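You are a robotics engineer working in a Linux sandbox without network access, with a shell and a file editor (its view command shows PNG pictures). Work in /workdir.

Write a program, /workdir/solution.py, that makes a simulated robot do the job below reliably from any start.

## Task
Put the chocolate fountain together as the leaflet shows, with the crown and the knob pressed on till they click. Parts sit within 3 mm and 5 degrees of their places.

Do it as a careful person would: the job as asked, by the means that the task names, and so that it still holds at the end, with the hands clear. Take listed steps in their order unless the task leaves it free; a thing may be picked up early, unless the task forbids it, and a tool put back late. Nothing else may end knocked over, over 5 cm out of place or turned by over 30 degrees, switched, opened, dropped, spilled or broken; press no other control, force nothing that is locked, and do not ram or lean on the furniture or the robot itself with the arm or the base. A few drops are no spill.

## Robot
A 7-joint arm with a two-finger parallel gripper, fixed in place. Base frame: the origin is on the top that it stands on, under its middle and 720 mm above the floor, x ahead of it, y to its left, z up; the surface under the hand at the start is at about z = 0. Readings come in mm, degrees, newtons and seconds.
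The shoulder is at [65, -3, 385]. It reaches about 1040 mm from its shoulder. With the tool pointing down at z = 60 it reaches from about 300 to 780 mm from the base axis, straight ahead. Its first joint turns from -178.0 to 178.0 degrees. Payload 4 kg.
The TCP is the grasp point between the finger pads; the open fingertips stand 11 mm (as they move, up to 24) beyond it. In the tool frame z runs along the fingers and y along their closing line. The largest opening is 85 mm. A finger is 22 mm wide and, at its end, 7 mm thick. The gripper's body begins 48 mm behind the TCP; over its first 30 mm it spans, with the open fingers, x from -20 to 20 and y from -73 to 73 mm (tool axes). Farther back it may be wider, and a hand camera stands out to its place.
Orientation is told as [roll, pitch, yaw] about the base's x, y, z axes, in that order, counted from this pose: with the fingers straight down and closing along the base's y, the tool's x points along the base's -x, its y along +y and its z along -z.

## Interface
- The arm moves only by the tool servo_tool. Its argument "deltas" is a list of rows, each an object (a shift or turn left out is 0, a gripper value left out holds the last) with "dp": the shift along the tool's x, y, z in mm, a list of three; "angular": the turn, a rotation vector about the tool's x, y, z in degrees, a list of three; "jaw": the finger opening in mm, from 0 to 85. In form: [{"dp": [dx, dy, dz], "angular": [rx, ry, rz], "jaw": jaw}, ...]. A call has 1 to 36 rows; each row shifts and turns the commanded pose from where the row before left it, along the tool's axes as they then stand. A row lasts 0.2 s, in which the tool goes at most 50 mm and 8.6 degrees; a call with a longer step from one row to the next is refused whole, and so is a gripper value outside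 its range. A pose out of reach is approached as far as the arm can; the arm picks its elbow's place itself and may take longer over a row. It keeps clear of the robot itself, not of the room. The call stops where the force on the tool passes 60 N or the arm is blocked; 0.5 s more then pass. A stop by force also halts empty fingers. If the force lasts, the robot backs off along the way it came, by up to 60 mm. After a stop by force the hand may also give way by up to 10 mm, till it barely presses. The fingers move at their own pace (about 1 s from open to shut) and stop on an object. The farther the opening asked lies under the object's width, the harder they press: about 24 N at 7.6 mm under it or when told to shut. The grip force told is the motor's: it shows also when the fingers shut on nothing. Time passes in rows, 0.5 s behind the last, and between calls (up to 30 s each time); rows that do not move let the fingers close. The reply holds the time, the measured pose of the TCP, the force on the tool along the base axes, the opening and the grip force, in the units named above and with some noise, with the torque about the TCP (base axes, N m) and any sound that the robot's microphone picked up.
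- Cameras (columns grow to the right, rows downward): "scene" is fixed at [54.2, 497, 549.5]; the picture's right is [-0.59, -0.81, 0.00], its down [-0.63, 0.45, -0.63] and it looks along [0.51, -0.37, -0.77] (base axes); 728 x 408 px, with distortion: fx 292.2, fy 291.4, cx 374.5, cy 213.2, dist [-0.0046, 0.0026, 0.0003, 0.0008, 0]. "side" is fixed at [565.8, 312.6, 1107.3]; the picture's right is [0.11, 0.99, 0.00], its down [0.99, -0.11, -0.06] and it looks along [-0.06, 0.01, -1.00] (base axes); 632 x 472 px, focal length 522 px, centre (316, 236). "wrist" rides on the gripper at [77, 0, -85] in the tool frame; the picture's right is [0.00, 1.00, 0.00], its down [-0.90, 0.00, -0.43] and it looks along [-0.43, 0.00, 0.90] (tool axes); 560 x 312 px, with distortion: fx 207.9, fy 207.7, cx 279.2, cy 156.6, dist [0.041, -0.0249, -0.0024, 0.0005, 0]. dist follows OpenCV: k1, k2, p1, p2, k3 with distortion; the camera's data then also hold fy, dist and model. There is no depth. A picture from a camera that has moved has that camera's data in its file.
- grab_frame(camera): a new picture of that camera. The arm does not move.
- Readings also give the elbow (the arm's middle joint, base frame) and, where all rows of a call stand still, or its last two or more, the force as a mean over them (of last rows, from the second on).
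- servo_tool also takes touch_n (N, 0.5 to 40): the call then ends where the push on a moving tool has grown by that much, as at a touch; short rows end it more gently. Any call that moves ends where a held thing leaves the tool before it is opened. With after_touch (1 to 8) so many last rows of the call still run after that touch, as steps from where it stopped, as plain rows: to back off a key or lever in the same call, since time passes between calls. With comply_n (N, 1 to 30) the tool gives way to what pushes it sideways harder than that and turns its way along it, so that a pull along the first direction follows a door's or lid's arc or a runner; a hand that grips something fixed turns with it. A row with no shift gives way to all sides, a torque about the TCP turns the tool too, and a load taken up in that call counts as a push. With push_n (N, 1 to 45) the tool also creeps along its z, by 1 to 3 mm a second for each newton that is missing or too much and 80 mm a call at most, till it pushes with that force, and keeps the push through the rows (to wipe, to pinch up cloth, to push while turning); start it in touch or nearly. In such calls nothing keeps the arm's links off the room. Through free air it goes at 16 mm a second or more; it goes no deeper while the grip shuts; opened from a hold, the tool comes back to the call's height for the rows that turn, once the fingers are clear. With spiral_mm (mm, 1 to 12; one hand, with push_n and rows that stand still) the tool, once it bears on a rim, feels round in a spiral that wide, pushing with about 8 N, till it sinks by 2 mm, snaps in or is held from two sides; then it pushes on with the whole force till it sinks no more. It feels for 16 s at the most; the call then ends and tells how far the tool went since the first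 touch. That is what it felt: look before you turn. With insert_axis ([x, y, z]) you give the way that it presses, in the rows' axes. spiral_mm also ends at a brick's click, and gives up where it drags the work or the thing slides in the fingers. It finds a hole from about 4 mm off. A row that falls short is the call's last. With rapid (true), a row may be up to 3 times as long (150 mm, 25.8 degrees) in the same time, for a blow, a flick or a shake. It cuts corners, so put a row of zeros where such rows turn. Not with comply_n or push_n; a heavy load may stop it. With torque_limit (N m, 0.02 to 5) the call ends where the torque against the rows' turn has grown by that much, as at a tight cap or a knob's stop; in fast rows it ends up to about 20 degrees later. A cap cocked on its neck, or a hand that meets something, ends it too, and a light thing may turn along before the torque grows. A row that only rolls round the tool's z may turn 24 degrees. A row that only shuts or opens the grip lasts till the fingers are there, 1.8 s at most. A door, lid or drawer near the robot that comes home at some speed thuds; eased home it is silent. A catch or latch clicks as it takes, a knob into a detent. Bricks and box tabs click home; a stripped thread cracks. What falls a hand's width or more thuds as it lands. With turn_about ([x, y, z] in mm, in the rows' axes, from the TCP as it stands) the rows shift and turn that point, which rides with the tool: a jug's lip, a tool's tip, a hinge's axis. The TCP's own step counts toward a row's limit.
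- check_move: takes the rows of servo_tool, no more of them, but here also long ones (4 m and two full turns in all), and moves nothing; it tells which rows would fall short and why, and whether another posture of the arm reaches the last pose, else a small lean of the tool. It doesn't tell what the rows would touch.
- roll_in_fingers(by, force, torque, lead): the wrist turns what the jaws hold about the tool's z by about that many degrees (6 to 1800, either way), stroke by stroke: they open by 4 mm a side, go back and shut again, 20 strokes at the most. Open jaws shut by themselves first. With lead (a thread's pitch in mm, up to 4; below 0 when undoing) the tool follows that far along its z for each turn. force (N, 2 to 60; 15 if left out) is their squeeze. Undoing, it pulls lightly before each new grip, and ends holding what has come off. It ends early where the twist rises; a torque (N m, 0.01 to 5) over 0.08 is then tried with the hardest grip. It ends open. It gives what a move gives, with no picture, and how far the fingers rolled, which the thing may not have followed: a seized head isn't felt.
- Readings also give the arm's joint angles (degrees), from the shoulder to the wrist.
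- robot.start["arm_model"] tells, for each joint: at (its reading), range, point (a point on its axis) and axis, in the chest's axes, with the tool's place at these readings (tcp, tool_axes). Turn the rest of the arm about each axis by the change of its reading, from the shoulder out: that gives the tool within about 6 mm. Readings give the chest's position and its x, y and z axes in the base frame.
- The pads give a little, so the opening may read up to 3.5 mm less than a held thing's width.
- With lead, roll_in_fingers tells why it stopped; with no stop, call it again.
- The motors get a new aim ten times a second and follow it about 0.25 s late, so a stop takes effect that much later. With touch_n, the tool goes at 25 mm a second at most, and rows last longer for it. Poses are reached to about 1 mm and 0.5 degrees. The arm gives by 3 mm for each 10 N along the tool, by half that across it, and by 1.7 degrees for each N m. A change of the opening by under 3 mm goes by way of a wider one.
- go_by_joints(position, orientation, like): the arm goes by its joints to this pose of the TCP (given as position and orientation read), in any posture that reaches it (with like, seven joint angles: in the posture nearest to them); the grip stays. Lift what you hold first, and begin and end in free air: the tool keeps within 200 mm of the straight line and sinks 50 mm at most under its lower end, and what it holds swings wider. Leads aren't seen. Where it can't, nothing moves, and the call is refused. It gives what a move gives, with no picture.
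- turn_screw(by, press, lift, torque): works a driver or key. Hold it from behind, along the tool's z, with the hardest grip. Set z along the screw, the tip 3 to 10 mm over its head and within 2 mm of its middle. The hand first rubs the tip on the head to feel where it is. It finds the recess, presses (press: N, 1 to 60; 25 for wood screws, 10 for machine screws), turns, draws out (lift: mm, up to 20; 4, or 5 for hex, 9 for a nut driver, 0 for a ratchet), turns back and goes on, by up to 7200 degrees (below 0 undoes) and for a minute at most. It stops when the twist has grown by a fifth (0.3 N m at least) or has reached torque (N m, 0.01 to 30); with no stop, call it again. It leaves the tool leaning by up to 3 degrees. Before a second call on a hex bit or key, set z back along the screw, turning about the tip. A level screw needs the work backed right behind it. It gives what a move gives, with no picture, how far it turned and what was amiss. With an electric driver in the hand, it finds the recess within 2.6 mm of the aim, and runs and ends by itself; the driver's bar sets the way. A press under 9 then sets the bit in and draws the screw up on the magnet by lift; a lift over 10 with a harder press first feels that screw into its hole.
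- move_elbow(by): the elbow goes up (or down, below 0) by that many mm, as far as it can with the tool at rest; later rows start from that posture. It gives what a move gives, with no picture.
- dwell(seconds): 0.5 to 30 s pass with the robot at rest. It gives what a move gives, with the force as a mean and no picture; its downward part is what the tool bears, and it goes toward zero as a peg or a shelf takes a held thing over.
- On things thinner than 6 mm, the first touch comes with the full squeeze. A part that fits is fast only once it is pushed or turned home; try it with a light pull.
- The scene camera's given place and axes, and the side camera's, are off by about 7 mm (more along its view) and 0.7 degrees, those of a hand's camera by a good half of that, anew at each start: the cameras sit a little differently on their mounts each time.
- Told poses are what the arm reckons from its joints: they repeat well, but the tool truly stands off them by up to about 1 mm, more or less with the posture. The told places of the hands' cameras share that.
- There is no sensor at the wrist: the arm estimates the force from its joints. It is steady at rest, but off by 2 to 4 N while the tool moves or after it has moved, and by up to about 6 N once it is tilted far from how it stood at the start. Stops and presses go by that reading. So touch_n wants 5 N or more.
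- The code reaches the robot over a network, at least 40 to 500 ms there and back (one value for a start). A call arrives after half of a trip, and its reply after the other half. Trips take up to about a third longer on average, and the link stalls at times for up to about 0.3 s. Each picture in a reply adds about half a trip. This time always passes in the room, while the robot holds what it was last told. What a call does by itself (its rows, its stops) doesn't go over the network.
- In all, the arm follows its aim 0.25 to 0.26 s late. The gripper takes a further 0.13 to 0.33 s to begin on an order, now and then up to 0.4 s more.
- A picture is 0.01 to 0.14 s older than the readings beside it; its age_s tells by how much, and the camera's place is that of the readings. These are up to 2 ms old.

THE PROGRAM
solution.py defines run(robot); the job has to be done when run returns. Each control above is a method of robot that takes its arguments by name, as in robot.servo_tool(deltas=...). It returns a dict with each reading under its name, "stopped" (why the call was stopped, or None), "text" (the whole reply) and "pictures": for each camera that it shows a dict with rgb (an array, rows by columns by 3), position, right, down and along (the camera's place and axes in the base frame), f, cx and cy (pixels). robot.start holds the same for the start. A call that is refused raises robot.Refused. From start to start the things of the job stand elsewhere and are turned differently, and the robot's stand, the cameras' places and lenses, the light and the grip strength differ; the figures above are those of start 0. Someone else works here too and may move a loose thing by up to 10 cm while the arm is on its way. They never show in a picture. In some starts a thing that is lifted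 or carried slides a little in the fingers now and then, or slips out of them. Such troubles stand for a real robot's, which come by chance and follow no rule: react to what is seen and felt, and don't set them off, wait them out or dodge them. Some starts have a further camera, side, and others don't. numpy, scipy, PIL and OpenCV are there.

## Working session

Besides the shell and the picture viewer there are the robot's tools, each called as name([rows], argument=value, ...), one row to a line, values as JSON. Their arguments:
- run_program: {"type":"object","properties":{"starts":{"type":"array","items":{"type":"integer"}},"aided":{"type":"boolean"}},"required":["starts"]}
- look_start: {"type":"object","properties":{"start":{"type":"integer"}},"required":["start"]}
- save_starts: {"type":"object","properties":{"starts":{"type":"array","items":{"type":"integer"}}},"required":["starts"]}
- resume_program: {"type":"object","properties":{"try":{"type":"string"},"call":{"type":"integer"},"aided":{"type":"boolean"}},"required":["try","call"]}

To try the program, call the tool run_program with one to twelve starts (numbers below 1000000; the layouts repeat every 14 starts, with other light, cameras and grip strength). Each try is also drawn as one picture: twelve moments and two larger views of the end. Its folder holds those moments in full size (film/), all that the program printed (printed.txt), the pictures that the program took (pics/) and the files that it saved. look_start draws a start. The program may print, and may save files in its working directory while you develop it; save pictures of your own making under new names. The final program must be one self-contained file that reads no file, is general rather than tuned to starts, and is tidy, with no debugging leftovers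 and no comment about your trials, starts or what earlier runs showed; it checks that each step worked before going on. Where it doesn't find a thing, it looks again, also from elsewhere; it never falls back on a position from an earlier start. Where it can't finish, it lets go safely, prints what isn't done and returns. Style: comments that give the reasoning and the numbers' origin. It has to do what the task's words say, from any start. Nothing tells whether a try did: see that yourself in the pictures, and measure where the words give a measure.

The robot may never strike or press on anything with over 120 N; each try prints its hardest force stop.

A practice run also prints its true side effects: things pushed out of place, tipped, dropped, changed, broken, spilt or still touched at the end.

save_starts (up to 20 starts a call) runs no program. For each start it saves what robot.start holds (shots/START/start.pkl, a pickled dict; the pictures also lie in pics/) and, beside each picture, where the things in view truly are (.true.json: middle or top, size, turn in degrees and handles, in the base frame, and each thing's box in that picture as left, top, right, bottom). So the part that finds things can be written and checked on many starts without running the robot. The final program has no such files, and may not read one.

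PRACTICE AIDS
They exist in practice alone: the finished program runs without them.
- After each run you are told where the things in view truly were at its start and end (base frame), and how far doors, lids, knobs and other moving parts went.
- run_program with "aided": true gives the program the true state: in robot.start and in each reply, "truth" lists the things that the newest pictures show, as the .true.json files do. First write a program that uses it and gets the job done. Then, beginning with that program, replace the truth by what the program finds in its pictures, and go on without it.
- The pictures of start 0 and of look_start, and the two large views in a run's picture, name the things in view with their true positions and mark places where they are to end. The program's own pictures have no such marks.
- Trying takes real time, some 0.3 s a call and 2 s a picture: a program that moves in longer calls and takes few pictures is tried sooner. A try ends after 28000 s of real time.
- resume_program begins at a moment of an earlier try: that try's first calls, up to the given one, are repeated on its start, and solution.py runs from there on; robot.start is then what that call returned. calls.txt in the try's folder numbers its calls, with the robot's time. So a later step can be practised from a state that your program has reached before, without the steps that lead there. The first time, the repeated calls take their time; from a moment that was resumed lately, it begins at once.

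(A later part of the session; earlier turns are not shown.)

```bash
cd /workdir && cat src/p7_job.py
```

```text
def viewpoint(target, azimuth, lean, distance):
    """The tool pose at which the camera looks at the target from that distance."""
    R = hand(azimuth, lean)
    return Pose(target - R @ CAMERA(UP * distance), R)


@dataclass
class Way:
    """A way to take a part: the hand's azimuth and lean, and the height and width of the place that it grips."""
    azimuth: float
    lean: float
    hold: float
    width: float
    cost: float = 0

    def grip(self, part):
        """The tool pose that takes a part at that pose."""
        R = hand(self.azimuth, self.lean)
        if has_fallen_over(part):  # with the fingertips 2 mm past its axis
            return Pose(part(UP * self.hold) - R @ UP * (fingertip(self.width) - 2), R)
        # A leaning hand takes the part with the lower corner of its pads, 7 mm from their middle.
        grip = Pose(UP * self.hold - R @ [-7 * (self.lean > 30), 0, fingertip(self.width)], R)
        return Pose(part.p, turn(turn_between(UP, part.axis))) * grip


def ways_to_take(name, pose):
    step = STEPS[name]
    if not has_fallen_over(pose):
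        return [Way(azimuth, step.lean, step.hold, step.width) for azimuth in AZIMUTHS]
    # Across its axis, and as nearly from its top end as the table allows: then it can be turned upright.
    tops = AZIMUTHS if tilt_of(pose) > 150 else [azimuth_of(pose.axis)]
    return [Way(top + azimuth, lean, *place, cost + 150 * k) for top in tops for k, place in enumerate(ON_ITS_SIDE[name][1])
            for azimuth, lean, cost in ((180, 45, 0), (0, -25, 10), (180, 20, 30), (0, 0, 30))]


def holding(in_hand, place, azimuth):
    """The tool pose that holds a part upright with its underside at that place."""
    R = hand(azimuth)
    R = turn(turn_between(R @ in_hand.axis, UP)) @ R
    return Pose(place - R @ in_hand.p, R)


def backed_off(grip, by):
    """A grip's pose drawn back upward in the plane of the pads, so that they pass along the part."""
    way = UP - grip.R[:, 1] * grip.R[2, 1]
    return grip.shifted(by * way / np.linalg.norm(way))


def elbow_room(pose):
    """How near the wrist comes to the shoulder at this pose or on the way up from it."""
    x, y, z = pose(-UP * WRIST) - SHOULDER
    return np.linalg.norm([x, y, max(z, 0)])


def strain(pose):
    """A cost for a wrist that is much twisted, or near the ends of its reach (240 to 735 mm from the shoulder)."""
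    wrist = pose(-UP * WRIST) - SHOULDER
    twist = wrap(azimuth_of(-pose.R[:, 1]) - 90 - azimuth_of(wrist))
    beyond = max(np.linalg.norm(wrist) - 690, 270 - elbow_room(pose), 0)
    return (beyond / 2.5) ** 2 + (twist / 25) ** 2 + (max(abs(twist) - 100, 0) / 2) ** 2


def poses_along(route):
    return [a.turned(s * turn_from(a.R, b.R)).shifted(s * (b.p - a.p))
            for a, b in zip(route, route[1:]) for s in np.linspace(0, 1, 20)]


AZIMUTHS = range(-150, 210, 10)
TWISTS = (9, -9, 18, -18, 27, -27, 36, -36, 45)  # a quarter turn in steps of the square socket's play
PLAY = 18      # the fingers open this much wider than a part, to pass it on both sides
CARRYING = 18  # mm a row, 90 mm a second: the auger, the least steady part, would topple from a little more


class Job:
    def __init__(self, robot):
        self.arm, self.scene = Arm(robot), Scene()
        self.mishaps = (Trouble, robot.Refused)
        self.rack = {}       # where each part stood at first: flat and free once it is taken
        self.board = 0.0     # the direction of the blue board, and so of the square peg that the auger stands on
        self.way = None      # how the part in the fingers was taken,
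        self.gripped = 0.0   # and the opening then

    # ------------------------------------------------------------------ getting about

    def feel(self, goal, **options):
        """A move that may end at a touch. Tells whether it got to the goal."""
        arm, scene = self.arm, self.scene
        arrived = arm.go(goal, **options)
        name = scene.held
        if name and ('left the tool' in (arm.stopped or '') or arm.width < self.gripped - 5):
            scene.loose[name], scene.held = Pose([*(arm.tool * scene.in_hand).p[:2], BOARD]), None
            arm.grip(self.gripped + PLAY)  # the fingers may have shut on the tower instead
            raise Trouble(f'the {name} slipped out of the fingers')
        if arrived and np.linalg.norm(goal.p - arm.tool.p) > 15:
            raise Trouble('the arm fell short of its goal')
        return arrived

    def move(self, goal, **options):
        """A move through free air."""
        if not self.feel(goal, **options):
            raise Trouble(f'the arm was stopped: {self.arm.stopped}')

    def load(self):
        """Points on the held part, in the tool frame."""
        scene = self.scene
        return scene.in_hand(SHAPES[scene.held].skin) if scene.held else np.zeros((0, 3))

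    def raised(self, pose, height=CLEAR - 12):
        """The pose, lifted till the hand and its load are above that height: by default, above the fountain."""
        lowest = min(pose(np.r_[HAND_BODY, self.load()])[:, 2].min(), pose.p[2] - 25)
        return pose.shifted(UP * max(height - lowest, 0))

    def effort(self, pose, opening, but=None):
        """A cost for a pose of the hand that is cramped, or hard to reach."""
        return self.scene.crowding(pose, opening, but) + strain(pose) + strain(self.raised(pose))

    def route(self, goal, height=CLEAR - 12):
        """Up, across and not down again. The hand turns the way that keeps the last joint off its stops."""
        start, goal = self.raised(self.arm.tool, height), self.raised(goal, height)
        headings = []
        for pose in (start, goal):
            bearing = azimuth_of(pose.p - SHOULDER)
            headings.append(bearing + wrap(azimuth_of(-pose.R[:, 1]) - 90 - bearing))
        route = [start, goal]
        if abs(headings[1] - headings[0]) > 160:
            route.insert(1, Pose((start.p + goal.p) / 2, turn(UP * (headings[1] - headings[0]) / 2) @ start.R))
        if height < CLEAR + 100 and min(map(elbow_room, poses_along(route))) < 260:  # it would fold the arm up
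            return self.route(goal, height + 20)
        return route

    def carrying_route(self, goal):
        """The way for the held part: low over the table to beside the goal, and only there upward.

        A part that slips out from so low stays upright. The flat tiers do from any height, and the hand that
        leans over them has no room beside the fountain, so they go straight up.
        """
        def crowding(pose):
            return self.scene.crowding(pose, self.gripped, load=self.load())

        toward = azimuth_of(self.arm.tool.p - goal.p)
        spots = [goal.shifted(far * heading(toward + a)) for far in (70, 110, 150, 200) for a in (0, -25, 25, -50, 50)]
        for height in (35, 55, 85) if STEPS[self.scene.held].lean < 30 else ():  # 35 clears the peg on the board
            for spot in spots:
                route = self.route(spot.shifted(-UP * spot.p[2]), height) + [spot, goal]
                allowed = min(crowding(route[0]), 50) + 1  # it may start as close as 8 mm to a neighbour
                if all(crowding(pose) < allowed for pose in poses_along(route)[::-1]):
                    return route
        return self.route(goal)

    def follow(self, route, pace, jaw=None):
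        if route[0].p[2] > self.arm.tool.p[2] + 3:
            self.move(route[0], pace=pace)
        for pose in route[1:]:
            self.move(pose, pace=pace, jaw=jaw)

    def carry_to(self, poses, height):
        """Carry the held part to that height above the first of these poses that is in reach; tells its index."""
        for k, pose in enumerate(poses[:12]):
            route = self.carrying_route(pose.shifted(UP * height))
            if self.arm.reaches(route + [pose]):
                self.follow(route, CARRYING)
                return k
        raise Trouble(f'the place for the {self.scene.held} is out of reach')

    def travel(self, goal, jaw=None):
        """Go to above the goal, over everything."""
        self.follow(self.route(goal), 48, jaw)

    def unwind(self):
        """Straight moves wind the arm up toward its joints' stops: swing it, high up, into its plain posture."""
        self.arm.go(self.raised(self.arm.tool, CLEAR + 110))
        self.arm.swing_to(Pose([400, 300, 420], hand(40, 10)))

    def look_from(self, pose):
        """A picture from that pose, or from as little above it as there is room."""
        while self.scene.crowding(pose, 85, load=self.load()) and pose.p[2] < self.raised(pose).p[2]:
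            pose = pose.shifted(UP * 20)
        self.travel(pose, jaw=None if self.scene.held else 85)
        if self.arm.tool.p[2] > pose.p[2] + 3:
            self.move(pose)
        return self.arm.look()

    # ------------------------------------------------------------------ finding things

    def survey(self):
        """Look over the table, learn how the camera sits on the hand, and find all parts."""
        arm, scene = self.arm, self.scene
        self.unwind()
        views = [((410, 650, 20), 60, 30, 360), ((410, 650, 20), 130, 25, 360), ((400, 360, 40), 45, 10, 340),
                 ((440, 60, 20), 90, 0, 360), ((440, 60, 20), 0, 10, 400)]
        views = [viewpoint(np.array(target, float), *rest) for target, *rest in views]
        pictures = []
        for pose in views:
            self.travel(pose, jaw=85)
            pictures.append(arm.look())
        # The large rings can be told apart even before the camera's place is known.
        rings = ('basin', 'largest tier', 'large tier', 'small tier')
        self.learn_mount([(SHAPES[name], pose) for name in rings
                          for _, pose in scan(SHAPES[name], Pose(UP * BOARD), pictures, *AREA, slack=4)[:1]], pictures)
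        # Larger parts first: the places they take are then ruled out for the smaller ones.
        names = (*rings, 'base', 'tower', 'smallest tier', 'crown', 'knob', 'auger')
        missing = [name for name in names if not scene.search(name, pictures)]
        for name in sorted(missing, key=lambda n: -SHAPES[n].height):  # know the tall ones before going low
            if name == 'base' or not self.pick_out(name, pictures, AREA):
                self.look_for(name)
        self.board = board_turn(pictures, scene.loose['auger'].p)
        self.rack = {**scene.loose, 'auger': scene.loose['basin']}  # the auger's own place has the peg in it
        # From afar a shift of the camera looks like a turn; close views with the hand turned part the two.
        pictures += [self.look_from(Pose(scene.loose['basin'].p + UP * 95, hand(azimuth))) for azimuth in (-75, 15, 105)]
        self.learn_mount([(SHAPES[name], pose) for name, pose in scene.loose.items() if name not in WHITE], pictures)

    def learn_mount(self, sightings, pictures):
        for _ in range(2):
            self.arm.mount, sightings = calibrate(sightings, pictures, self.arm.mount)
            for picture in pictures:
                picture.set_mount(self.arm.mount)

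    def look_over(self, place, aside=0, twist=0):
        """A picture of a place on the table from high above, and from so many mm to the side."""
        place, bearing = place * [1, 1, 0], azimuth_of(place - SHOULDER)
        far = flat_distance(place, SHOULDER)
        pose = viewpoint(place, bearing + twist, np.clip((far - 450) / 10, 10, 35), 380)
        return self.look_from(self.raised(pose.shifted(heading(bearing + 90) * aside)))

    def look_closely(self, name, place):
        """Two pictures of a part at that place, 90 mm apart and from 180 mm above it; none if that is out of reach."""
        shape = SHAPES[name]
        middle, distance = place(shape.middle), 180 + shape.height / 2
        # At a lean of 25 degrees the camera looks straight down.
        poses = [viewpoint(middle, azimuth, lean, distance) for lean in (25, 0) for azimuth in AZIMUTHS]
        pose = min(poses, key=lambda p: self.effort(p, 85))
        poses = [pose.shifted(pose.R[:, 1] * aside) for aside in (-45, 45)]
        if not self.arm.reaches(self.route(poses[0]) + [poses[0], *map(self.raised, poses), poses[1]]):
            return []
        return [self.look_from(pose) for pose in poses]

    def pick_out(self, name, pictures, area):
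        """Seek a part in these far views, and go close to each likely place to make sure."""
        scene = self.scene
        if name == 'base':
            return scene.search_base(pictures, area)
        best = SURE
        for _, guess in scene.candidates(name, pictures, area, scene.loose.get(name)):
            middle, views = guess(SHAPES[name].middle)[:2], self.look_closely(name, guess)
            for merit, pose in scene.candidates(name, views, (middle - 20, middle + 20), guess) if views else ():
                if merit > best:
                    best, scene.loose[name] = merit, pose
            if best > 0.55:  # no false fit is that good
                break
        return best > SURE

    def look_for(self, name, near=None):
        """Find a part that is not where it was: look round its last place, then over the whole table."""
        if near is not None:
            # Three views side by side, so that heights can be told. A part is moved or bounces 140 mm at most.
            pictures = [self.look_over(near, aside) for aside in (-110, 0, 110)]
            if self.pick_out(name, pictures, np.clip([near[:2] - 140, near[:2] + 140], *AREA)):
                return
        for twist in (25, -25):
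            pictures = [self.look_over(np.array([430.0, y, 0]), twist=twist) for y in range(-20, 800, 150)]
            if self.pick_out(name, pictures, AREA):
                return
        raise Trouble(f'the {name} is nowhere to be seen')

    def inspect_fountain(self):
        """Measure the fountain from close above: its axis by the widest part, its turn by the console."""
        scene = self.scene
        for _ in range(3):
            pictures = [self.look_from(Pose(scene.base([25, 0, 160]), hand(azimuth_of(scene.base.R[:, 0]))))]
            if scene.sight_fountain('basin' if scene.built else 'base', pictures):
                scene.sight_fountain('base', pictures, spread=0.2)
                return
            self.look_for('base', scene.base.p)
        raise Trouble('the fountain is not to be seen from above')

    def has_moved(self, name, pictures):
        """Measure a loose part again; if it is gone from its place, find it anew and say so."""
        scene = self.scene
        before = scene.loose[name]
        fit = scene.sight(name, before, pictures[-1:])
        if fit.quality < SEEN - 0.1 * (len(pictures) > 1) or fit.share < 0.15:  # in the second, the fingers shade it
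            self.look_for(name, before.p)
            return True
        scene.loose[name] = scene.sight(name, fit.pose, pictures, 1).pose if len(pictures) > 1 else fit.pose
        return flat_distance(fit.pose.p, before.p) > 8

    # ------------------------------------------------------------------ taking a part

    def placing_azimuths(self, name, way):
        """Round parts go on at any azimuth. The auger's square socket stands like the peg, and must meet the shaft."""
        if name != 'auger':
            return AZIMUTHS
        return way.azimuth + wrap(azimuth_of(self.scene.base.R[:, 0]) - self.board, 90) + np.array([0, -90, 90])

    def placing_cost(self, name, in_hand, azimuth):
        scene, step = self.scene, STEPS[name]
        pose = holding(in_hand, scene.home(name).p, azimuth)
        cost = scene.crowding(pose, step.width + PLAY, name) + strain(pose) + strain(pose.shifted(UP * step.stations[0]))
        if name in ('basin', 'auger', 'knob'):  # keep the console in view: past the basin it shows only aslant
            cost += ((abs(wrap(azimuth - azimuth_of(scene.base.R[:, 0]))) - 47 * (name == 'basin')) / 5) ** 2
        return cost

    def choose_way(self, name):
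        """The way of taking a part that leaves most room and is within reach."""
        pose = self.scene.loose[name]

        def cost(way):
            grip = way.grip(pose)
            total = way.cost + self.effort(grip, way.width + PLAY, name)
            if name == 'auger' and not has_fallen_over(pose):
                total += min(self.placing_cost(name, grip.inverse() * pose, a) for a in self.placing_azimuths(name, way))
            return total

        for way in sorted(ways_to_take(name, pose), key=cost)[:12]:
            grip = way.grip(pose)
            # The blocks round the hand are up to 10 mm too large, which is a crowding of 900.
            if self.scene.crowding(grip, way.width + PLAY, name) < 900 and self.arm.reaches(self.route(grip) + [grip]):
                return way
        raise Trouble(f'the {name} is out of reach')

    def fetch(self, name):
        """Take a part, and look before each stage that it still stands there."""
        arm, scene = self.arm, self.scene
        for attempt in range(6):
            self.unwind()
            way = self.choose_way(name)

            def grip(back=0):
                return backed_off(way.grip(scene.loose[name]), back)

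            self.travel(grip(50), jaw=85)
            # Only the two tall parts could have been moved into the hand's way down.
            tall = [n for n in ('tower', 'auger') if n in scene.loose and (n == name or not attempt)]
            pictures = [arm.look()] if tall else []
            if any((n == name or scene.in_plain_view(n, pictures[0])) and self.has_moved(n, pictures) for n in tall):
                continue
            self.move(grip(50), jaw=way.width + PLAY)
            pictures = [arm.look()]
            if self.has_moved(name, pictures):
                continue
            if not (self.feel(grip(12), pace=10, touch=10) and self.feel(grip(), pace=5, touch=10)):
                self.move(backed_off(arm.tool, 30))
                continue
            pictures.append(arm.look())
            if self.has_moved(name, pictures):
                continue
            if np.linalg.norm(grip().p - arm.tool.p) > 1.2:
                self.feel(grip(), pace=3, touch=10)
            arm.grip(0)
            part = scene.loose[name]
            # Any firm hold will do to bring a fallen part into the open.
            if not (arm.width > 0.7 * way.width if has_fallen_over(part) else abs(arm.width - way.width) < 2.5):
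                arm.grip(way.width + PLAY)
                continue
            in_hand = arm.tool.inverse() * scene.loose.pop(name)
            in_hand.p[1] = way.grip(part).inverse()(part.p)[1]  # the fingers have pushed it to their middle
            scene.held, scene.in_hand, self.way, self.gripped = name, in_hand, way, arm.width
            self.move(arm.tool.shifted(UP * 25), pace=8)
            if not has_fallen_over(part):
                return
            self.put_back()
            raise Trouble(f'the {name} had fallen over')
        raise Trouble(f'the {name} could not be gripped')

    def let_go(self):
        """Let go of a part that stands on something, and draw the hand back."""
        arm, scene, name = self.arm, self.scene, self.scene.held
        scene.loose[name], scene.held = arm.tool * scene.in_hand, None
        self.move(arm.tool.shifted(UP * 2.5))  # take the load off, so that the fingers don't drag the part
        arm.grip(self.gripped + PLAY)
        self.move(backed_off(arm.tool, 60), pace=15)

    def put_back(self):
        """Set the held part down where it stood at first, as upright as the table lets the hand lean."""
        scene, name = self.scene, self.scene.held
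        if self.has_clicked(name):  # lifting it would take the fountain apart
            return self.let_go()
        lean = np.degrees(np.arctan2(scene.in_hand.axis[0], -scene.in_hand.axis[2]))
        if name == 'auger' and self.gripped > 13:  # not held by its rod: it is laid in the open, to be taken anew
            lean = self.way.lean
        elif SHAPES[name].height < 100:  # beyond these leans the camera or the flange would touch the board
            lean = np.clip(lean, -48, 55)
        poses = []
        for azimuth in AZIMUTHS:
            points = self.load() @ hand(azimuth, lean).T
            poses.append(Pose(self.rack[name].p - [*points.mean(0)[:2], points[:, 2].min()], hand(azimuth, lean)))
        poses.sort(key=lambda p: self.effort(p, self.gripped + PLAY))
        pose = poses[self.carry_to(poses, 45)]
        if self.feel(pose.shifted(UP * 45), pace=25, touch=10):
            self.feel(pose.shifted(-UP * 15), pace=5, touch=7)
        self.let_go()

    # ------------------------------------------------------------------ putting it in its place

    def over_seat(self, azimuth, height, offset=np.zeros(3)):
        """The tool pose that holds the part upright, that far above its seat."""
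        scene = self.scene
        return holding(scene.in_hand, scene.home(scene.held).p + UP * height + offset, azimuth)

    def line_up(self, azimuth, stations):
        """Come down station by station, looking at the part and at its place."""
        scene, name = self.scene, self.scene.held
        for height in stations:
            first = height == STEPS[name].stations[0]
            if not self.feel(self.over_seat(azimuth, height), pace=25, touch=None if first else 8):
                self.move(self.arm.tool.shifted(UP * 8))
            pictures = [self.arm.look()]
            scene.sight_held(pictures[0])
            if name == 'basin':  # it hides the base but for the console's tip, which is enough for a check
                seen = not scene.console_is_gone(pictures)
            else:
                seen = any(scene.sight_fountain(guide, pictures, 2) for guide in (STEPS[name].guide, 'basin'))
            if name == 'auger':
                scene.sight_fountain('base', pictures, spread=0.2)
            if first and not seen:
                raise Trouble('the fountain is not where it was')

    def lower(self, azimuth, offset):
        """Lower the part till it bears on something, and tell how far above its seat that is."""
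        arm, scene, name = self.arm, self.scene, self.scene.held
        step = STEPS[name]
        free = self.feel(self.over_seat(azimuth, step.enters + 5, offset), pace=4, touch=7)
        for height in (3.5, 2):  # joints stick a little: each correction on the way down takes out most of the rest
            goal = self.over_seat(azimuth, step.enters + height, offset)
            if free and flat_distance(goal.p, arm.tool.p) > 0.35:
                free = self.feel(goal, touch=7)
        # 7 N is just above the noise of the force reading. The arm gives 0.3 mm a newton, so aim 8 mm too deep.
        goal = self.over_seat(azimuth, -8, offset)
        if free and self.feel(goal, pace=3, touch=7) and not self.has_clicked(name):
            raise Trouble(f'the {name} met nothing at its place')
        gap = (arm.tool * scene.in_hand).p[2] - scene.home(name).p[2]
        if step.clicks and gap < step.within and not self.has_clicked(name):  # it rests on its catch
            self.feel(goal, pace=2, touch=14)
        return gap

    def has_clicked(self, name):
        return STEPS[name].clicks and ('snap' in self.arm.heard or 'click' in self.arm.heard)

    def install(self):
        """Bring the held part to its place, let go of it there and look whether it stays."""
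        arm, scene, name = self.arm, self.scene, self.scene.held
        step = STEPS[name]
        azimuths = sorted(self.placing_azimuths(name, self.way), key=lambda a: self.placing_cost(name, scene.in_hand, a))
        azimuth = azimuths[self.carry_to([self.over_seat(a, 0) for a in azimuths], step.stations[0])]
        self.line_up(azimuth, step.stations)
        # If it rests on a rim, look again and try again, then 1 and 2 mm to each side.
        offsets = [np.zeros(3)] * 2 + [r * heading(azimuth + a) for r in (1, 2) for a in (0, 180, 90, 270)]
        twist, twists = 0, list(TWISTS)
        while True:
            gap = self.lower(azimuth + twist, offsets[0])
            if gap < step.within or self.has_clicked(name):
                break
            if name == 'auger' and gap < step.enters - 1.5 and twists:  # in the socket's mouth, but not square to it
                twist = twists.pop(0)
            else:
                offsets.pop(0)
            self.move(arm.tool.shifted(UP * (step.stations[-1] - min(gap, step.enters) + 2)), pace=6)
            if not offsets:
                raise Trouble(f'the {name} does not go home')
            self.line_up(azimuth + twist, step.stations[-1:])
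        self.let_go()
        fit = scene.fit(name, scene.home(name), [arm.look()], freedom((1.2, 1.2, 1), (1, 1, 0)))
        if fit.quality > SEEN:
            scene.loose[name] = fit.pose
        elif step.guide != 'tower':  # steel shows poorly against steel, but a ring that was felt to seat can't get away
            raise Trouble(f'the {name} is not to be seen at its place')

    def press(self, name, forces):
        """Press on a part's top with the fingertips, up to a click; tells how far above its seat it is then."""
        opening = 44 if name == 'crown' else 0  # on the crown's rim, which is 48 to 54 across; else on the middle
        top = self.scene.home(name)(UP * (SHAPES[name].height + fingertip(opening)))
        pose = min((Pose(top, hand(azimuth)) for azimuth in AZIMUTHS), key=lambda p: self.effort(p, opening, name))
        self.travel(pose.shifted(UP * 20), jaw=opening)
        self.move(pose.shifted(UP * 20), pace=25)
        for force in forces:
            if not self.has_clicked(name):
                self.feel(pose.shifted(-UP * force * 0.4), pace=3, touch=force)
        gap = self.arm.tool.p[2] - pose.p[2]
        self.move(pose.shifted(UP * 40), pace=15)
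        return gap

    def is_on(self, name):
        """Whether a part sits in its place. The auger also stands 9 mm too high, which doesn't show: so feel it."""
        scene = self.scene
        if name == 'auger' and scene.is_home(name, scene.loose[name]):
            scene.loose[name] = scene.home(name).shifted(UP * self.press(name, (7,)))
        return scene.is_home(name, scene.loose[name])

    def attempt(self, name, again):
        """One try at fitting a part. After a mishap, first find out anew where the fountain and the part are."""
        scene = self.scene
        if again:
            if scene.held not in (None, 'auger'):  # the auger hides nothing, and can't stand by itself
                self.put_back()
            if self.has_clicked(name):
                return
            if not scene.held:
                self.unwind()
            self.inspect_fountain()
            if not scene.held:
                self.look_for(name, scene.loose[name].p)
        if not scene.held and not self.is_on(name):
            self.fetch(name)
        if scene.held:
            self.install()
            if not (self.has_clicked(name) or self.is_on(name)):
                raise Trouble(f'the {name} does not sit right')
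        if STEPS[name].clicks and not self.has_clicked(name):
            self.press(name, (20, 35))  # a catch may take more force than a weak grip passes on
            if not self.has_clicked(name):
                raise Trouble(f'the {name} does not click')

    def fit_part(self, name):
        self.arm.heard = ''
        for count in range(8):
            try:
                self.attempt(name, again=count > 0)
            except self.mishaps as mishap:
                print(f'{name}: {mishap}')
            else:
                del self.scene.loose[name]
                self.scene.built.append(name)
                return
        raise Trouble(f'the {name} could not be fitted')

    def run(self):
        try:
            self.survey()
            self.inspect_fountain()
            for name in STEPS:
                self.fit_part(name)
        except self.mishaps as mishap:
            print(f'Giving up: {mishap}. Not fitted:', ', '.join(n for n in STEPS if n not in self.scene.built))
        try:
            if self.scene.held:
                self.put_back()
            self.move(self.raised(self.arm.tool))
        except self.mishaps as mishap:
            self.arm.grip(85)
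            print(f'The hand is not clear: {mishap}')


def run(robot):
    Job(robot).run()
```

```bash
cd /workdir && cat src/p5_arm.py src/p6_scene.py
```

```text
class Trouble(Exception):
    """A step did not work out; the message says how."""


def hand(azimuth, lean=0):
    """Tool axes with the camera's side toward the azimuth; a lean swings the fingers out under the camera."""
    return turn(UP * azimuth) @ turn([0, -lean, 0]) @ np.diag([1.0, -1.0, -1.0])


class Arm:
    """Moves, grip and pictures. Each move is reckoned from the measured pose, so errors don't add up."""

    def __init__(self, robot):
        self.robot, self.mount, self.heard = robot, np.zeros(6), ''
        self.read(robot.start)
        self.axes = self.tool.R  # the commanded axes, in which the rows are given

    def read(self, reply):
        self.tool = Pose(reply['position'], Rotation.from_euler('xyz', reply['orientation'], True).as_matrix() @ hand(180))
        self.width, self.stopped = reply['width'], reply.get('stopped')
        self.heard += str(reply.get('heard') or '')

    def rows(self, shift, spin, pace):
        """Rows for a straight move, eased in and out, and the commanded axes after them."""
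        full = max(np.linalg.norm(shift) / pace, np.linalg.norm(spin) / 8.0, 0.01)  # a row turns 8.6 degrees at most
        shares = np.r_[0.4, np.ones(int(np.ceil(full - 0.8))), 0.4] if full > 1 else np.ones(1)
        rows, axes = [], self.axes
        for share in shares / shares.sum():
            rows.append({'dp': (share * shift @ axes).tolist(), 'angular': (share * spin @ axes).tolist()})
            axes = turn(share * spin) @ axes
        return rows, axes

    def step(self, shift, spin=np.zeros(3), pace=40, jaw=None, touch=None):
        """Move by a shift and a turn (base axes), at `pace` mm a row. Tells whether it got to the end."""
        rows, axes = self.rows(np.array(shift, float), spin, pace)
        if jaw is not None:
            rows[0]['jaw'] = jaw
        for first in range(0, len(rows), 36):
            self.read(self.robot.servo_tool(deltas=rows[first:first + 36], **({'touch_n': touch} if touch else {})))
            if self.stopped:
                break
        self.axes = axes
        if np.linalg.norm(turn_from(axes, self.tool.R)) > 2.5:
            self.axes = self.tool.R
        return not self.stopped

    def go(self, goal, **options):
        return self.step(goal.p - self.tool.p, turn_from(self.tool.R, goal.R), **options)

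    def reaches(self, poses):
        """Whether the arm can go through these poses in straight lines."""
        rows, last = [], self.tool
        for pose in poses:
            rows.append({'dp': last.inverse()(pose.p).tolist(), 'angular': (turn_from(last.R, pose.R) @ last.R).tolist()})
            last = pose
        return 'would fall short' not in self.robot.check_move(deltas=rows)

    def swing_to(self, goal):
        """Go there by the joints, into the posture with the elbow up and the wrist untwisted."""
        angles = Rotation.from_matrix(goal.R @ hand(180).T).as_euler('xyz', True)
        bearing = azimuth_of(goal.p - SHOULDER)
        like = [bearing, 25, 0, 100, 0, 45, 0]
        self.read(self.robot.go_by_joints(position=goal.p.tolist(), orientation=angles.tolist(), like=like))
        self.axes = self.tool.R if self.stopped else goal.R

    def grip(self, opening):
        self.read(self.robot.servo_tool(deltas=[{'jaw': opening}]))

    def look(self):
        return Picture(self.robot.grab_frame(camera='wrist')['pictures']['wrist'], self.tool, self.width, self.mount)


def box_points(x, y, z):
    return np.stack(np.meshgrid(*[np.linspace(a, b, int((b - a) / 14) + 2) for a, b in (x, y, z)]), -1).reshape(-1, 3)


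SHOULDER = np.array([62.0, 0.0, 385.0])
WRIST = 310.0  # from the TCP back to the wrist joint
CAMERA = Pose([77, 0, -85], np.array([[0, 1, 0], [-0.903, 0, -0.43], [-0.43, 0, 0.903]]).T)
# The hand behind the fingers (tool frame): knuckles, body and wrist, camera, and the boxes on the flange.
HAND_BODY = np.concatenate([box_points((-20, 20), (-73, 73), (-95, -35)), box_points((-45, 45), (-45, 45), (-330, -78)),
                            box_points((38, 98), (-30, 30), (-125, -84)), box_points((38, 85), (-50, 50), (-180, -125)),
                            box_points((-62, -38), (-30, 30), (-135, -85))])


@dataclass
class Step:
    """How one part is taken and put in its place. Lengths in mm, measured on the parts."""
    width: float      # the opening that is read with the part in the fingers
    hold: float       # height of the fingertips above its underside: deep, so that a slide doesn't lose it
    lean: float       # of the hand, in degrees; 45 keeps the palm off the tower that a ring passes down
    guide: str        # the part that shows where this one goes
    seat: float       # height of its underside above the table when it is home
    enters: float     # how far above that it first meets a tight place
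    stations: tuple   # heights above the seat at which to stop, look and correct
    clicks: bool = False

    @property
    def within(self):
        """How far above its seat a part that is on may seem to be: a catch holds it up, heights are seen poorly."""
        return 4.5 if self.clicks else 6


# In the leaflet's order.
STEPS = {
    'basin': Step(25.9, 4.5, 0, 'base', 60, 25, (45,)),  # by its hub: pinched by the wall, it would sag
    'auger': Step(9.6, 140, 0, 'basin', 72, 13, (70, 24)),
    'tower': Step(33.9, 138, 0, 'basin', 64, 10, (190, 150, 25)),
    'largest tier': Step(55.0, 18, 45, 'tower', 100, 28, (140, 38)),
    'large tier': Step(50.4, 18, 45, 'tower', 128, 28, (112, 38)),
    'small tier': Step(45.2, 18, 45, 'tower', 156, 28, (84, 38)),
    'smallest tier': Step(40.3, 18, 45, 'tower', 184, 30, (70, 40)),
    'crown': Step(53.2, 5, 0, 'tower', 221, 9, (70, 24), clicks=True),
    'knob': Step(25.9, 4, -12, 'base', 30, 10, (90, 22), clicks=True),
}
TABLE = -0.7
SPINDLE = 112.0  # from the fountain's axis to the knob's
CLEAR = 265.0    # nothing on the table is higher than the leaflet
AREA = np.array([240.0, -160.0]), np.array([620.0, 860.0])  # the table between the leaflet and its far edge
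WHITE = ('auger', 'knob')
# The parts that can be taken when they have fallen over: their tilt then, and where along them (height, width).
ON_ITS_SIDE = {'auger': (90, [(148, 10), (7, 21)]), 'tower': (94, [(92, 44)]), 'crown': (74, [(12, 53)]),
               'knob': (90, [(10, 26)])}
SEEN = 0.33      # the quality from which a fit counts: chance edges give up to 0.3, a part 0.45 and more
SURE = 0.38      # the same for the best of many places, since chance has more to choose from there


def has_fallen_over(pose):
    return tilt_of(pose) > 50


def has_its_colour(name, pose, picture):
    """The crown is dark brown (0.4 to 0.75, where table and boards have 0.9 and more); steel mirrors any colour."""
    if name in WHITE:
        return brightness(SHAPES[name], pose, picture) > 1.3
    return name != 'crown' or darkness(SHAPES[name], pose, picture) < 0.85


def rests(name):
    """The ways in which a part may lie after a fall, each as its pose with the middle over the origin."""
    shape = SHAPES[name]
    ways = [(0, 0, z) for z in (3, 30, 65)]  # on the table or a board, on another part, in the basin
    ways += [(tilt, a, 10) for tilt in (17, 34) for a in range(0, 360, 45)]
    if name in ON_ITS_SIDE:
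        ways += [(ON_ITS_SIDE[name][0], a, 3) for a in range(0, 360, 4 if shape.height > 100 else 20)]
        ways += [(180, 0, 3)] * (name != 'auger')
    poses = [(Pose(np.zeros(3), turn(tilt * heading(a))), z) for tilt, a, z in ways]
    return [pose.shifted([*-pose(shape.middle)[:2], z - pose(shape.skin)[:, 2].min()]) for pose, z in poses]


class Scene:
    """What stands where, and how that is read from pictures."""

    def __init__(self):
        self.base = None     # the fountain's axis on the table; its x points to the console
        self.built = []
        self.loose = {}      # where the parts that are still to be fitted were last seen
        self.held = None     # the name of the part in the fingers,
        self.in_hand = None  # and its pose in the tool frame

    def home(self, name):
        """The pose that a part has in the finished fountain."""
        if name == 'base':
            return self.base
        return self.base * Pose([SPINDLE if name == 'knob' else 0, 0, STEPS[name].seat])

    def is_home(self, name, pose):
        """Within the task's 3 mm and 5 degrees; from above, heights are seen only to about 3 mm more."""
        off = pose.p - self.home(name).p
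        return np.hypot(*off[:2]) < 3 and abs(off[2]) < 6 and tilt_of(pose) < 5

    def things(self):
        fountain = ['base', *self.built] if self.base else []
        return {**{name: self.home(name) for name in fountain}, **self.loose}

    def neighbours(self, name, near, picture):
        """The shapes and poses of what may hide a part near that place."""
        things = {n: pose for n, pose in self.things().items() if flat_distance(pose.p, near) < 220}
        if self.held:
            things[self.held] = picture.tool * self.in_hand
        return [(SHAPES[n], pose) for n, pose in things.items() if n != name]

    def in_plain_view(self, name, picture):
        pose = self.loose.get(name)
        return pose and Trace(SHAPES[name], pose, picture, 0, self.neighbours(name, pose.p, picture)).share > 0.8

    def fit(self, name, guess, pictures, ways, pivot=None):
        return Fit(SHAPES[name], guess, pictures, ways, self.neighbours(name, guess.p, pictures[-1]), pivot)

    def sight(self, name, guess, pictures, spread=3):
        """The best fit of a loose part near the guess. Flat on a board or the table is likelier than askew."""
        shape = SHAPES[name]
        ways = freedom((spread, spread, 4), (spread, spread, 0) / np.sqrt(max(shape.height / 40, 1)), guess.R)
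        fits = [(self.fit(name, guess, pictures, ways, guess(shape.middle)), 0)]
        if tilt_of(guess) < 15:
            fits += [(self.fit(name, Pose([*guess.p[:2], z]), pictures, freedom((spread, spread, 0.5))), bonus)
                     for z, bonus in ((BOARD, 0.1), (TABLE, 0.07))]
        return max(fits, key=lambda pair: pair[0].quality + pair[1])[0]

    def merit(self, name, fit):
        """A fit's quality, less what speaks against it being that part."""
        shape = SHAPES[name]
        if fit.share < 0.3 or fit.pose(shape.skin)[:, 2].min() < TABLE - 5:
            return 0.0
        if not any(has_its_colour(name, fit.pose, trace.picture) for trace in fit.traces):
            return 0.0
        quality = min(fit.quality, 2 * fit.weakest()) if has_fallen_over(fit.pose) else fit.quality
        # Another part's rings may pass for this one's, so a pose within that part needs a better fit.
        middle = [fit.pose(shape.middle)]
        within = any(SHAPES[n].distance(other.inverse()(middle)) < 0 for n, other in self.loose.items() if n != name)
        return quality - 0.15 * within - 0.1 * (tilt_of(fit.pose) > 150)  # few falls end upside down

    def vacant(self, name, pose):
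        return all(flat_distance(pose.p, other.p) > SHAPES[name].radius + SHAPES[n].radius - 10
                   for n, other in self.things().items() if n != name and (name != 'base' or n in self.loose))

    def search(self, name, pictures):
        """Seek a part that stands upright, where no other part is known to stand. A doubtful find doesn't count."""
        if name == 'base':
            return self.search_base(pictures, AREA)
        shape = SHAPES[name]
        found = [pose for _, pose in scan(shape, Pose(UP * BOARD), pictures, *AREA, slack=1) if self.vacant(name, pose)]
        for pose in found[:5]:
            views = best_views(shape, pose, pictures)
            fit = views and self.sight(name, pose, views)
            if fit and self.merit(name, fit) > SURE:
                self.loose[name] = fit.pose
                return True
        return False

    def candidates(self, name, pictures, area, guess=None):
        """Where a part may lie, also askew, on other parts or on the fountain: up to three merits and poses."""
        shape = SHAPES[name]
        leads = [(score, pose, picture) for picture in pictures for rest in rests(name)
                 for score, pose in scan(shape, rest, [picture], *area, slack=1)[:8 if name in (*WHITE, 'crown') else 3]]
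        guesses, tried = [guess] if guess else [], []
        for _, pose, picture in sorted(leads, key=lambda lead: -lead[0]):
            middle = pose(shape.middle)
            rivals = sum(flat_distance(middle, other) < 20 for other in tried)
            if len(tried) < 24 and rivals < 6 and has_its_colour(name, pose, picture):
                tried.append(middle)
                # One picture leaves the distance open: the part may be farther along the line of sight.
                ray = (middle - picture.camera.p) / np.linalg.norm(middle - picture.camera.p)
                ways = np.r_[freedom((1.5, 1.5, 12), axes=turn(turn_between(UP, ray))),
                             freedom((0, 0, 0), (7, 7, 0) / np.sqrt(max(shape.height / 40, 1)), pose.R)]
                guesses.append(self.fit(name, pose, [picture], ways, middle).pose)
        if self.built:  # it may have fallen into its place, or part of the way
            guesses += [self.home(name).shifted(UP * z) for z in range(0, STEPS[name].stations[0], 10)]
        fits = [self.sight(name, guess, pictures) for guess in guesses]
        found = []
        for merit, fit in sorted(((self.merit(name, fit), fit) for fit in fits), key=lambda pair: -pair[0]):
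            if merit > 0.22 and all(np.linalg.norm(fit.pose.p - pose.p) > 12 for _, pose in found):
                found.append((merit, fit.pose))
        return found[:3]

    def search_base(self, pictures, area):
        """Seek the fountain by its widest part that shows from above, then its console all round."""
        name = 'basin' if self.built else 'base'
        shape, before = SHAPES[name], self.base
        rest = Pose(UP * (STEPS[name].seat + TABLE if self.built else TABLE))
        found = [pose for _, pose in scan(shape, rest, pictures, *area, slack=1) if self.vacant('base', pose)]
        for pose in found[:3]:
            views = best_views(shape, pose, pictures)
            self.base = Pose([*pose.p[:2], TABLE])
            if self.sight_fountain(name, views):
                tries = [self.base.turned(UP * a) for a in range(0, 360, 4)]
                self.base = max(tries, key=lambda base: console_edges(base, views))
                self.sight_fountain('base', views)
                return True
        self.base = before
        return False

    def sight_fountain(self, guide, pictures, spread=3):
        """Measure where the fountain stands by one of its parts; False if that isn't seen near its place."""
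        guess = self.home(guide)
        fit = self.fit(guide, guess, pictures, freedom((spread, spread, 0.4), (0, 0, 2.5 * (guide == 'base'))))
        if fit.quality < SEEN or fit.count < 5:
            return False
        self.base = Pose([*fit.pose.p[:2], TABLE], fit.pose.R)
        return True

    def console_is_gone(self, pictures):
        """Whether enough of the console's place is in view to tell that it isn't there."""
        fit = self.fit('base', self.base, pictures, freedom((3, 3, 0.4), (0, 0, 2.5)))
        return fit.count >= 10 and (fit.quality < SEEN or flat_distance(fit.pose.p, self.base.p) > 5)

    def sight_held(self, picture):
        """Measure where the part sits in the fingers now: as it did, or slid down, or else turned in them too."""
        tool = picture.tool
        guess = tool * self.in_hand
        pivot = guess(UP * (STEPS[self.held].hold + 4))
        steady = freedom((1, 0.3, 1), (0.25, 1, 0), tool.R)  # the pads fix it along their closing line only
        fits = [self.fit(self.held, guess.shifted(-UP * slide), [picture], ways, pivot)
                for slide, ways in ((0, steady), (7, np.r_[steady, freedom((0, 0, 4))]), (0, 4 * steady))]
        doubt = 0.15 if self.held in WHITE else 0.08  # what more freedom gains by chance; white parts have few edges
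        fit = max(zip(fits, (doubt, doubt - 0.05, 0)), key=lambda pair: pair[0].quality + pair[1])[0]
        if fit.quality > SEEN:
            self.in_hand = tool.inverse() * fit.pose

    def crowding(self, tool, opening, but=None, load=np.zeros((0, 3))):
        """How far the hand and its load come within 15 mm of parts, leaflet and table, as a cost."""
        y, z = opening / 2, fingertip(opening)
        fingers = [box_points((-13, 13), side, (-40, z)) for side in ((y, y + 14), (-y - 14, -y))]
        points = tool(np.concatenate([HAND_BODY, *fingers, load]))
        # The leaflet's foot is at most 255 mm ahead of the robot, on its left; it leans back by 1 in 2.
        # That is its worst place, so a third of the distance from it will do.
        x, y, z = points.T
        gaps = [np.max([0.9 * (x - 255 + z / 2), 150 - y, z - CLEAR], 0).min() / 3]
        gaps += [tool(np.r_[HAND_BODY, load])[:, 2].min() - BOARD]
        gaps += [SHAPES[n].distance(pose.inverse()(points)) for n, pose in self.things().items() if n != but]
        return sum(max(15 - gap, 0) ** 2 + 20 * max(3 - gap, 0) for gap in gaps)
```

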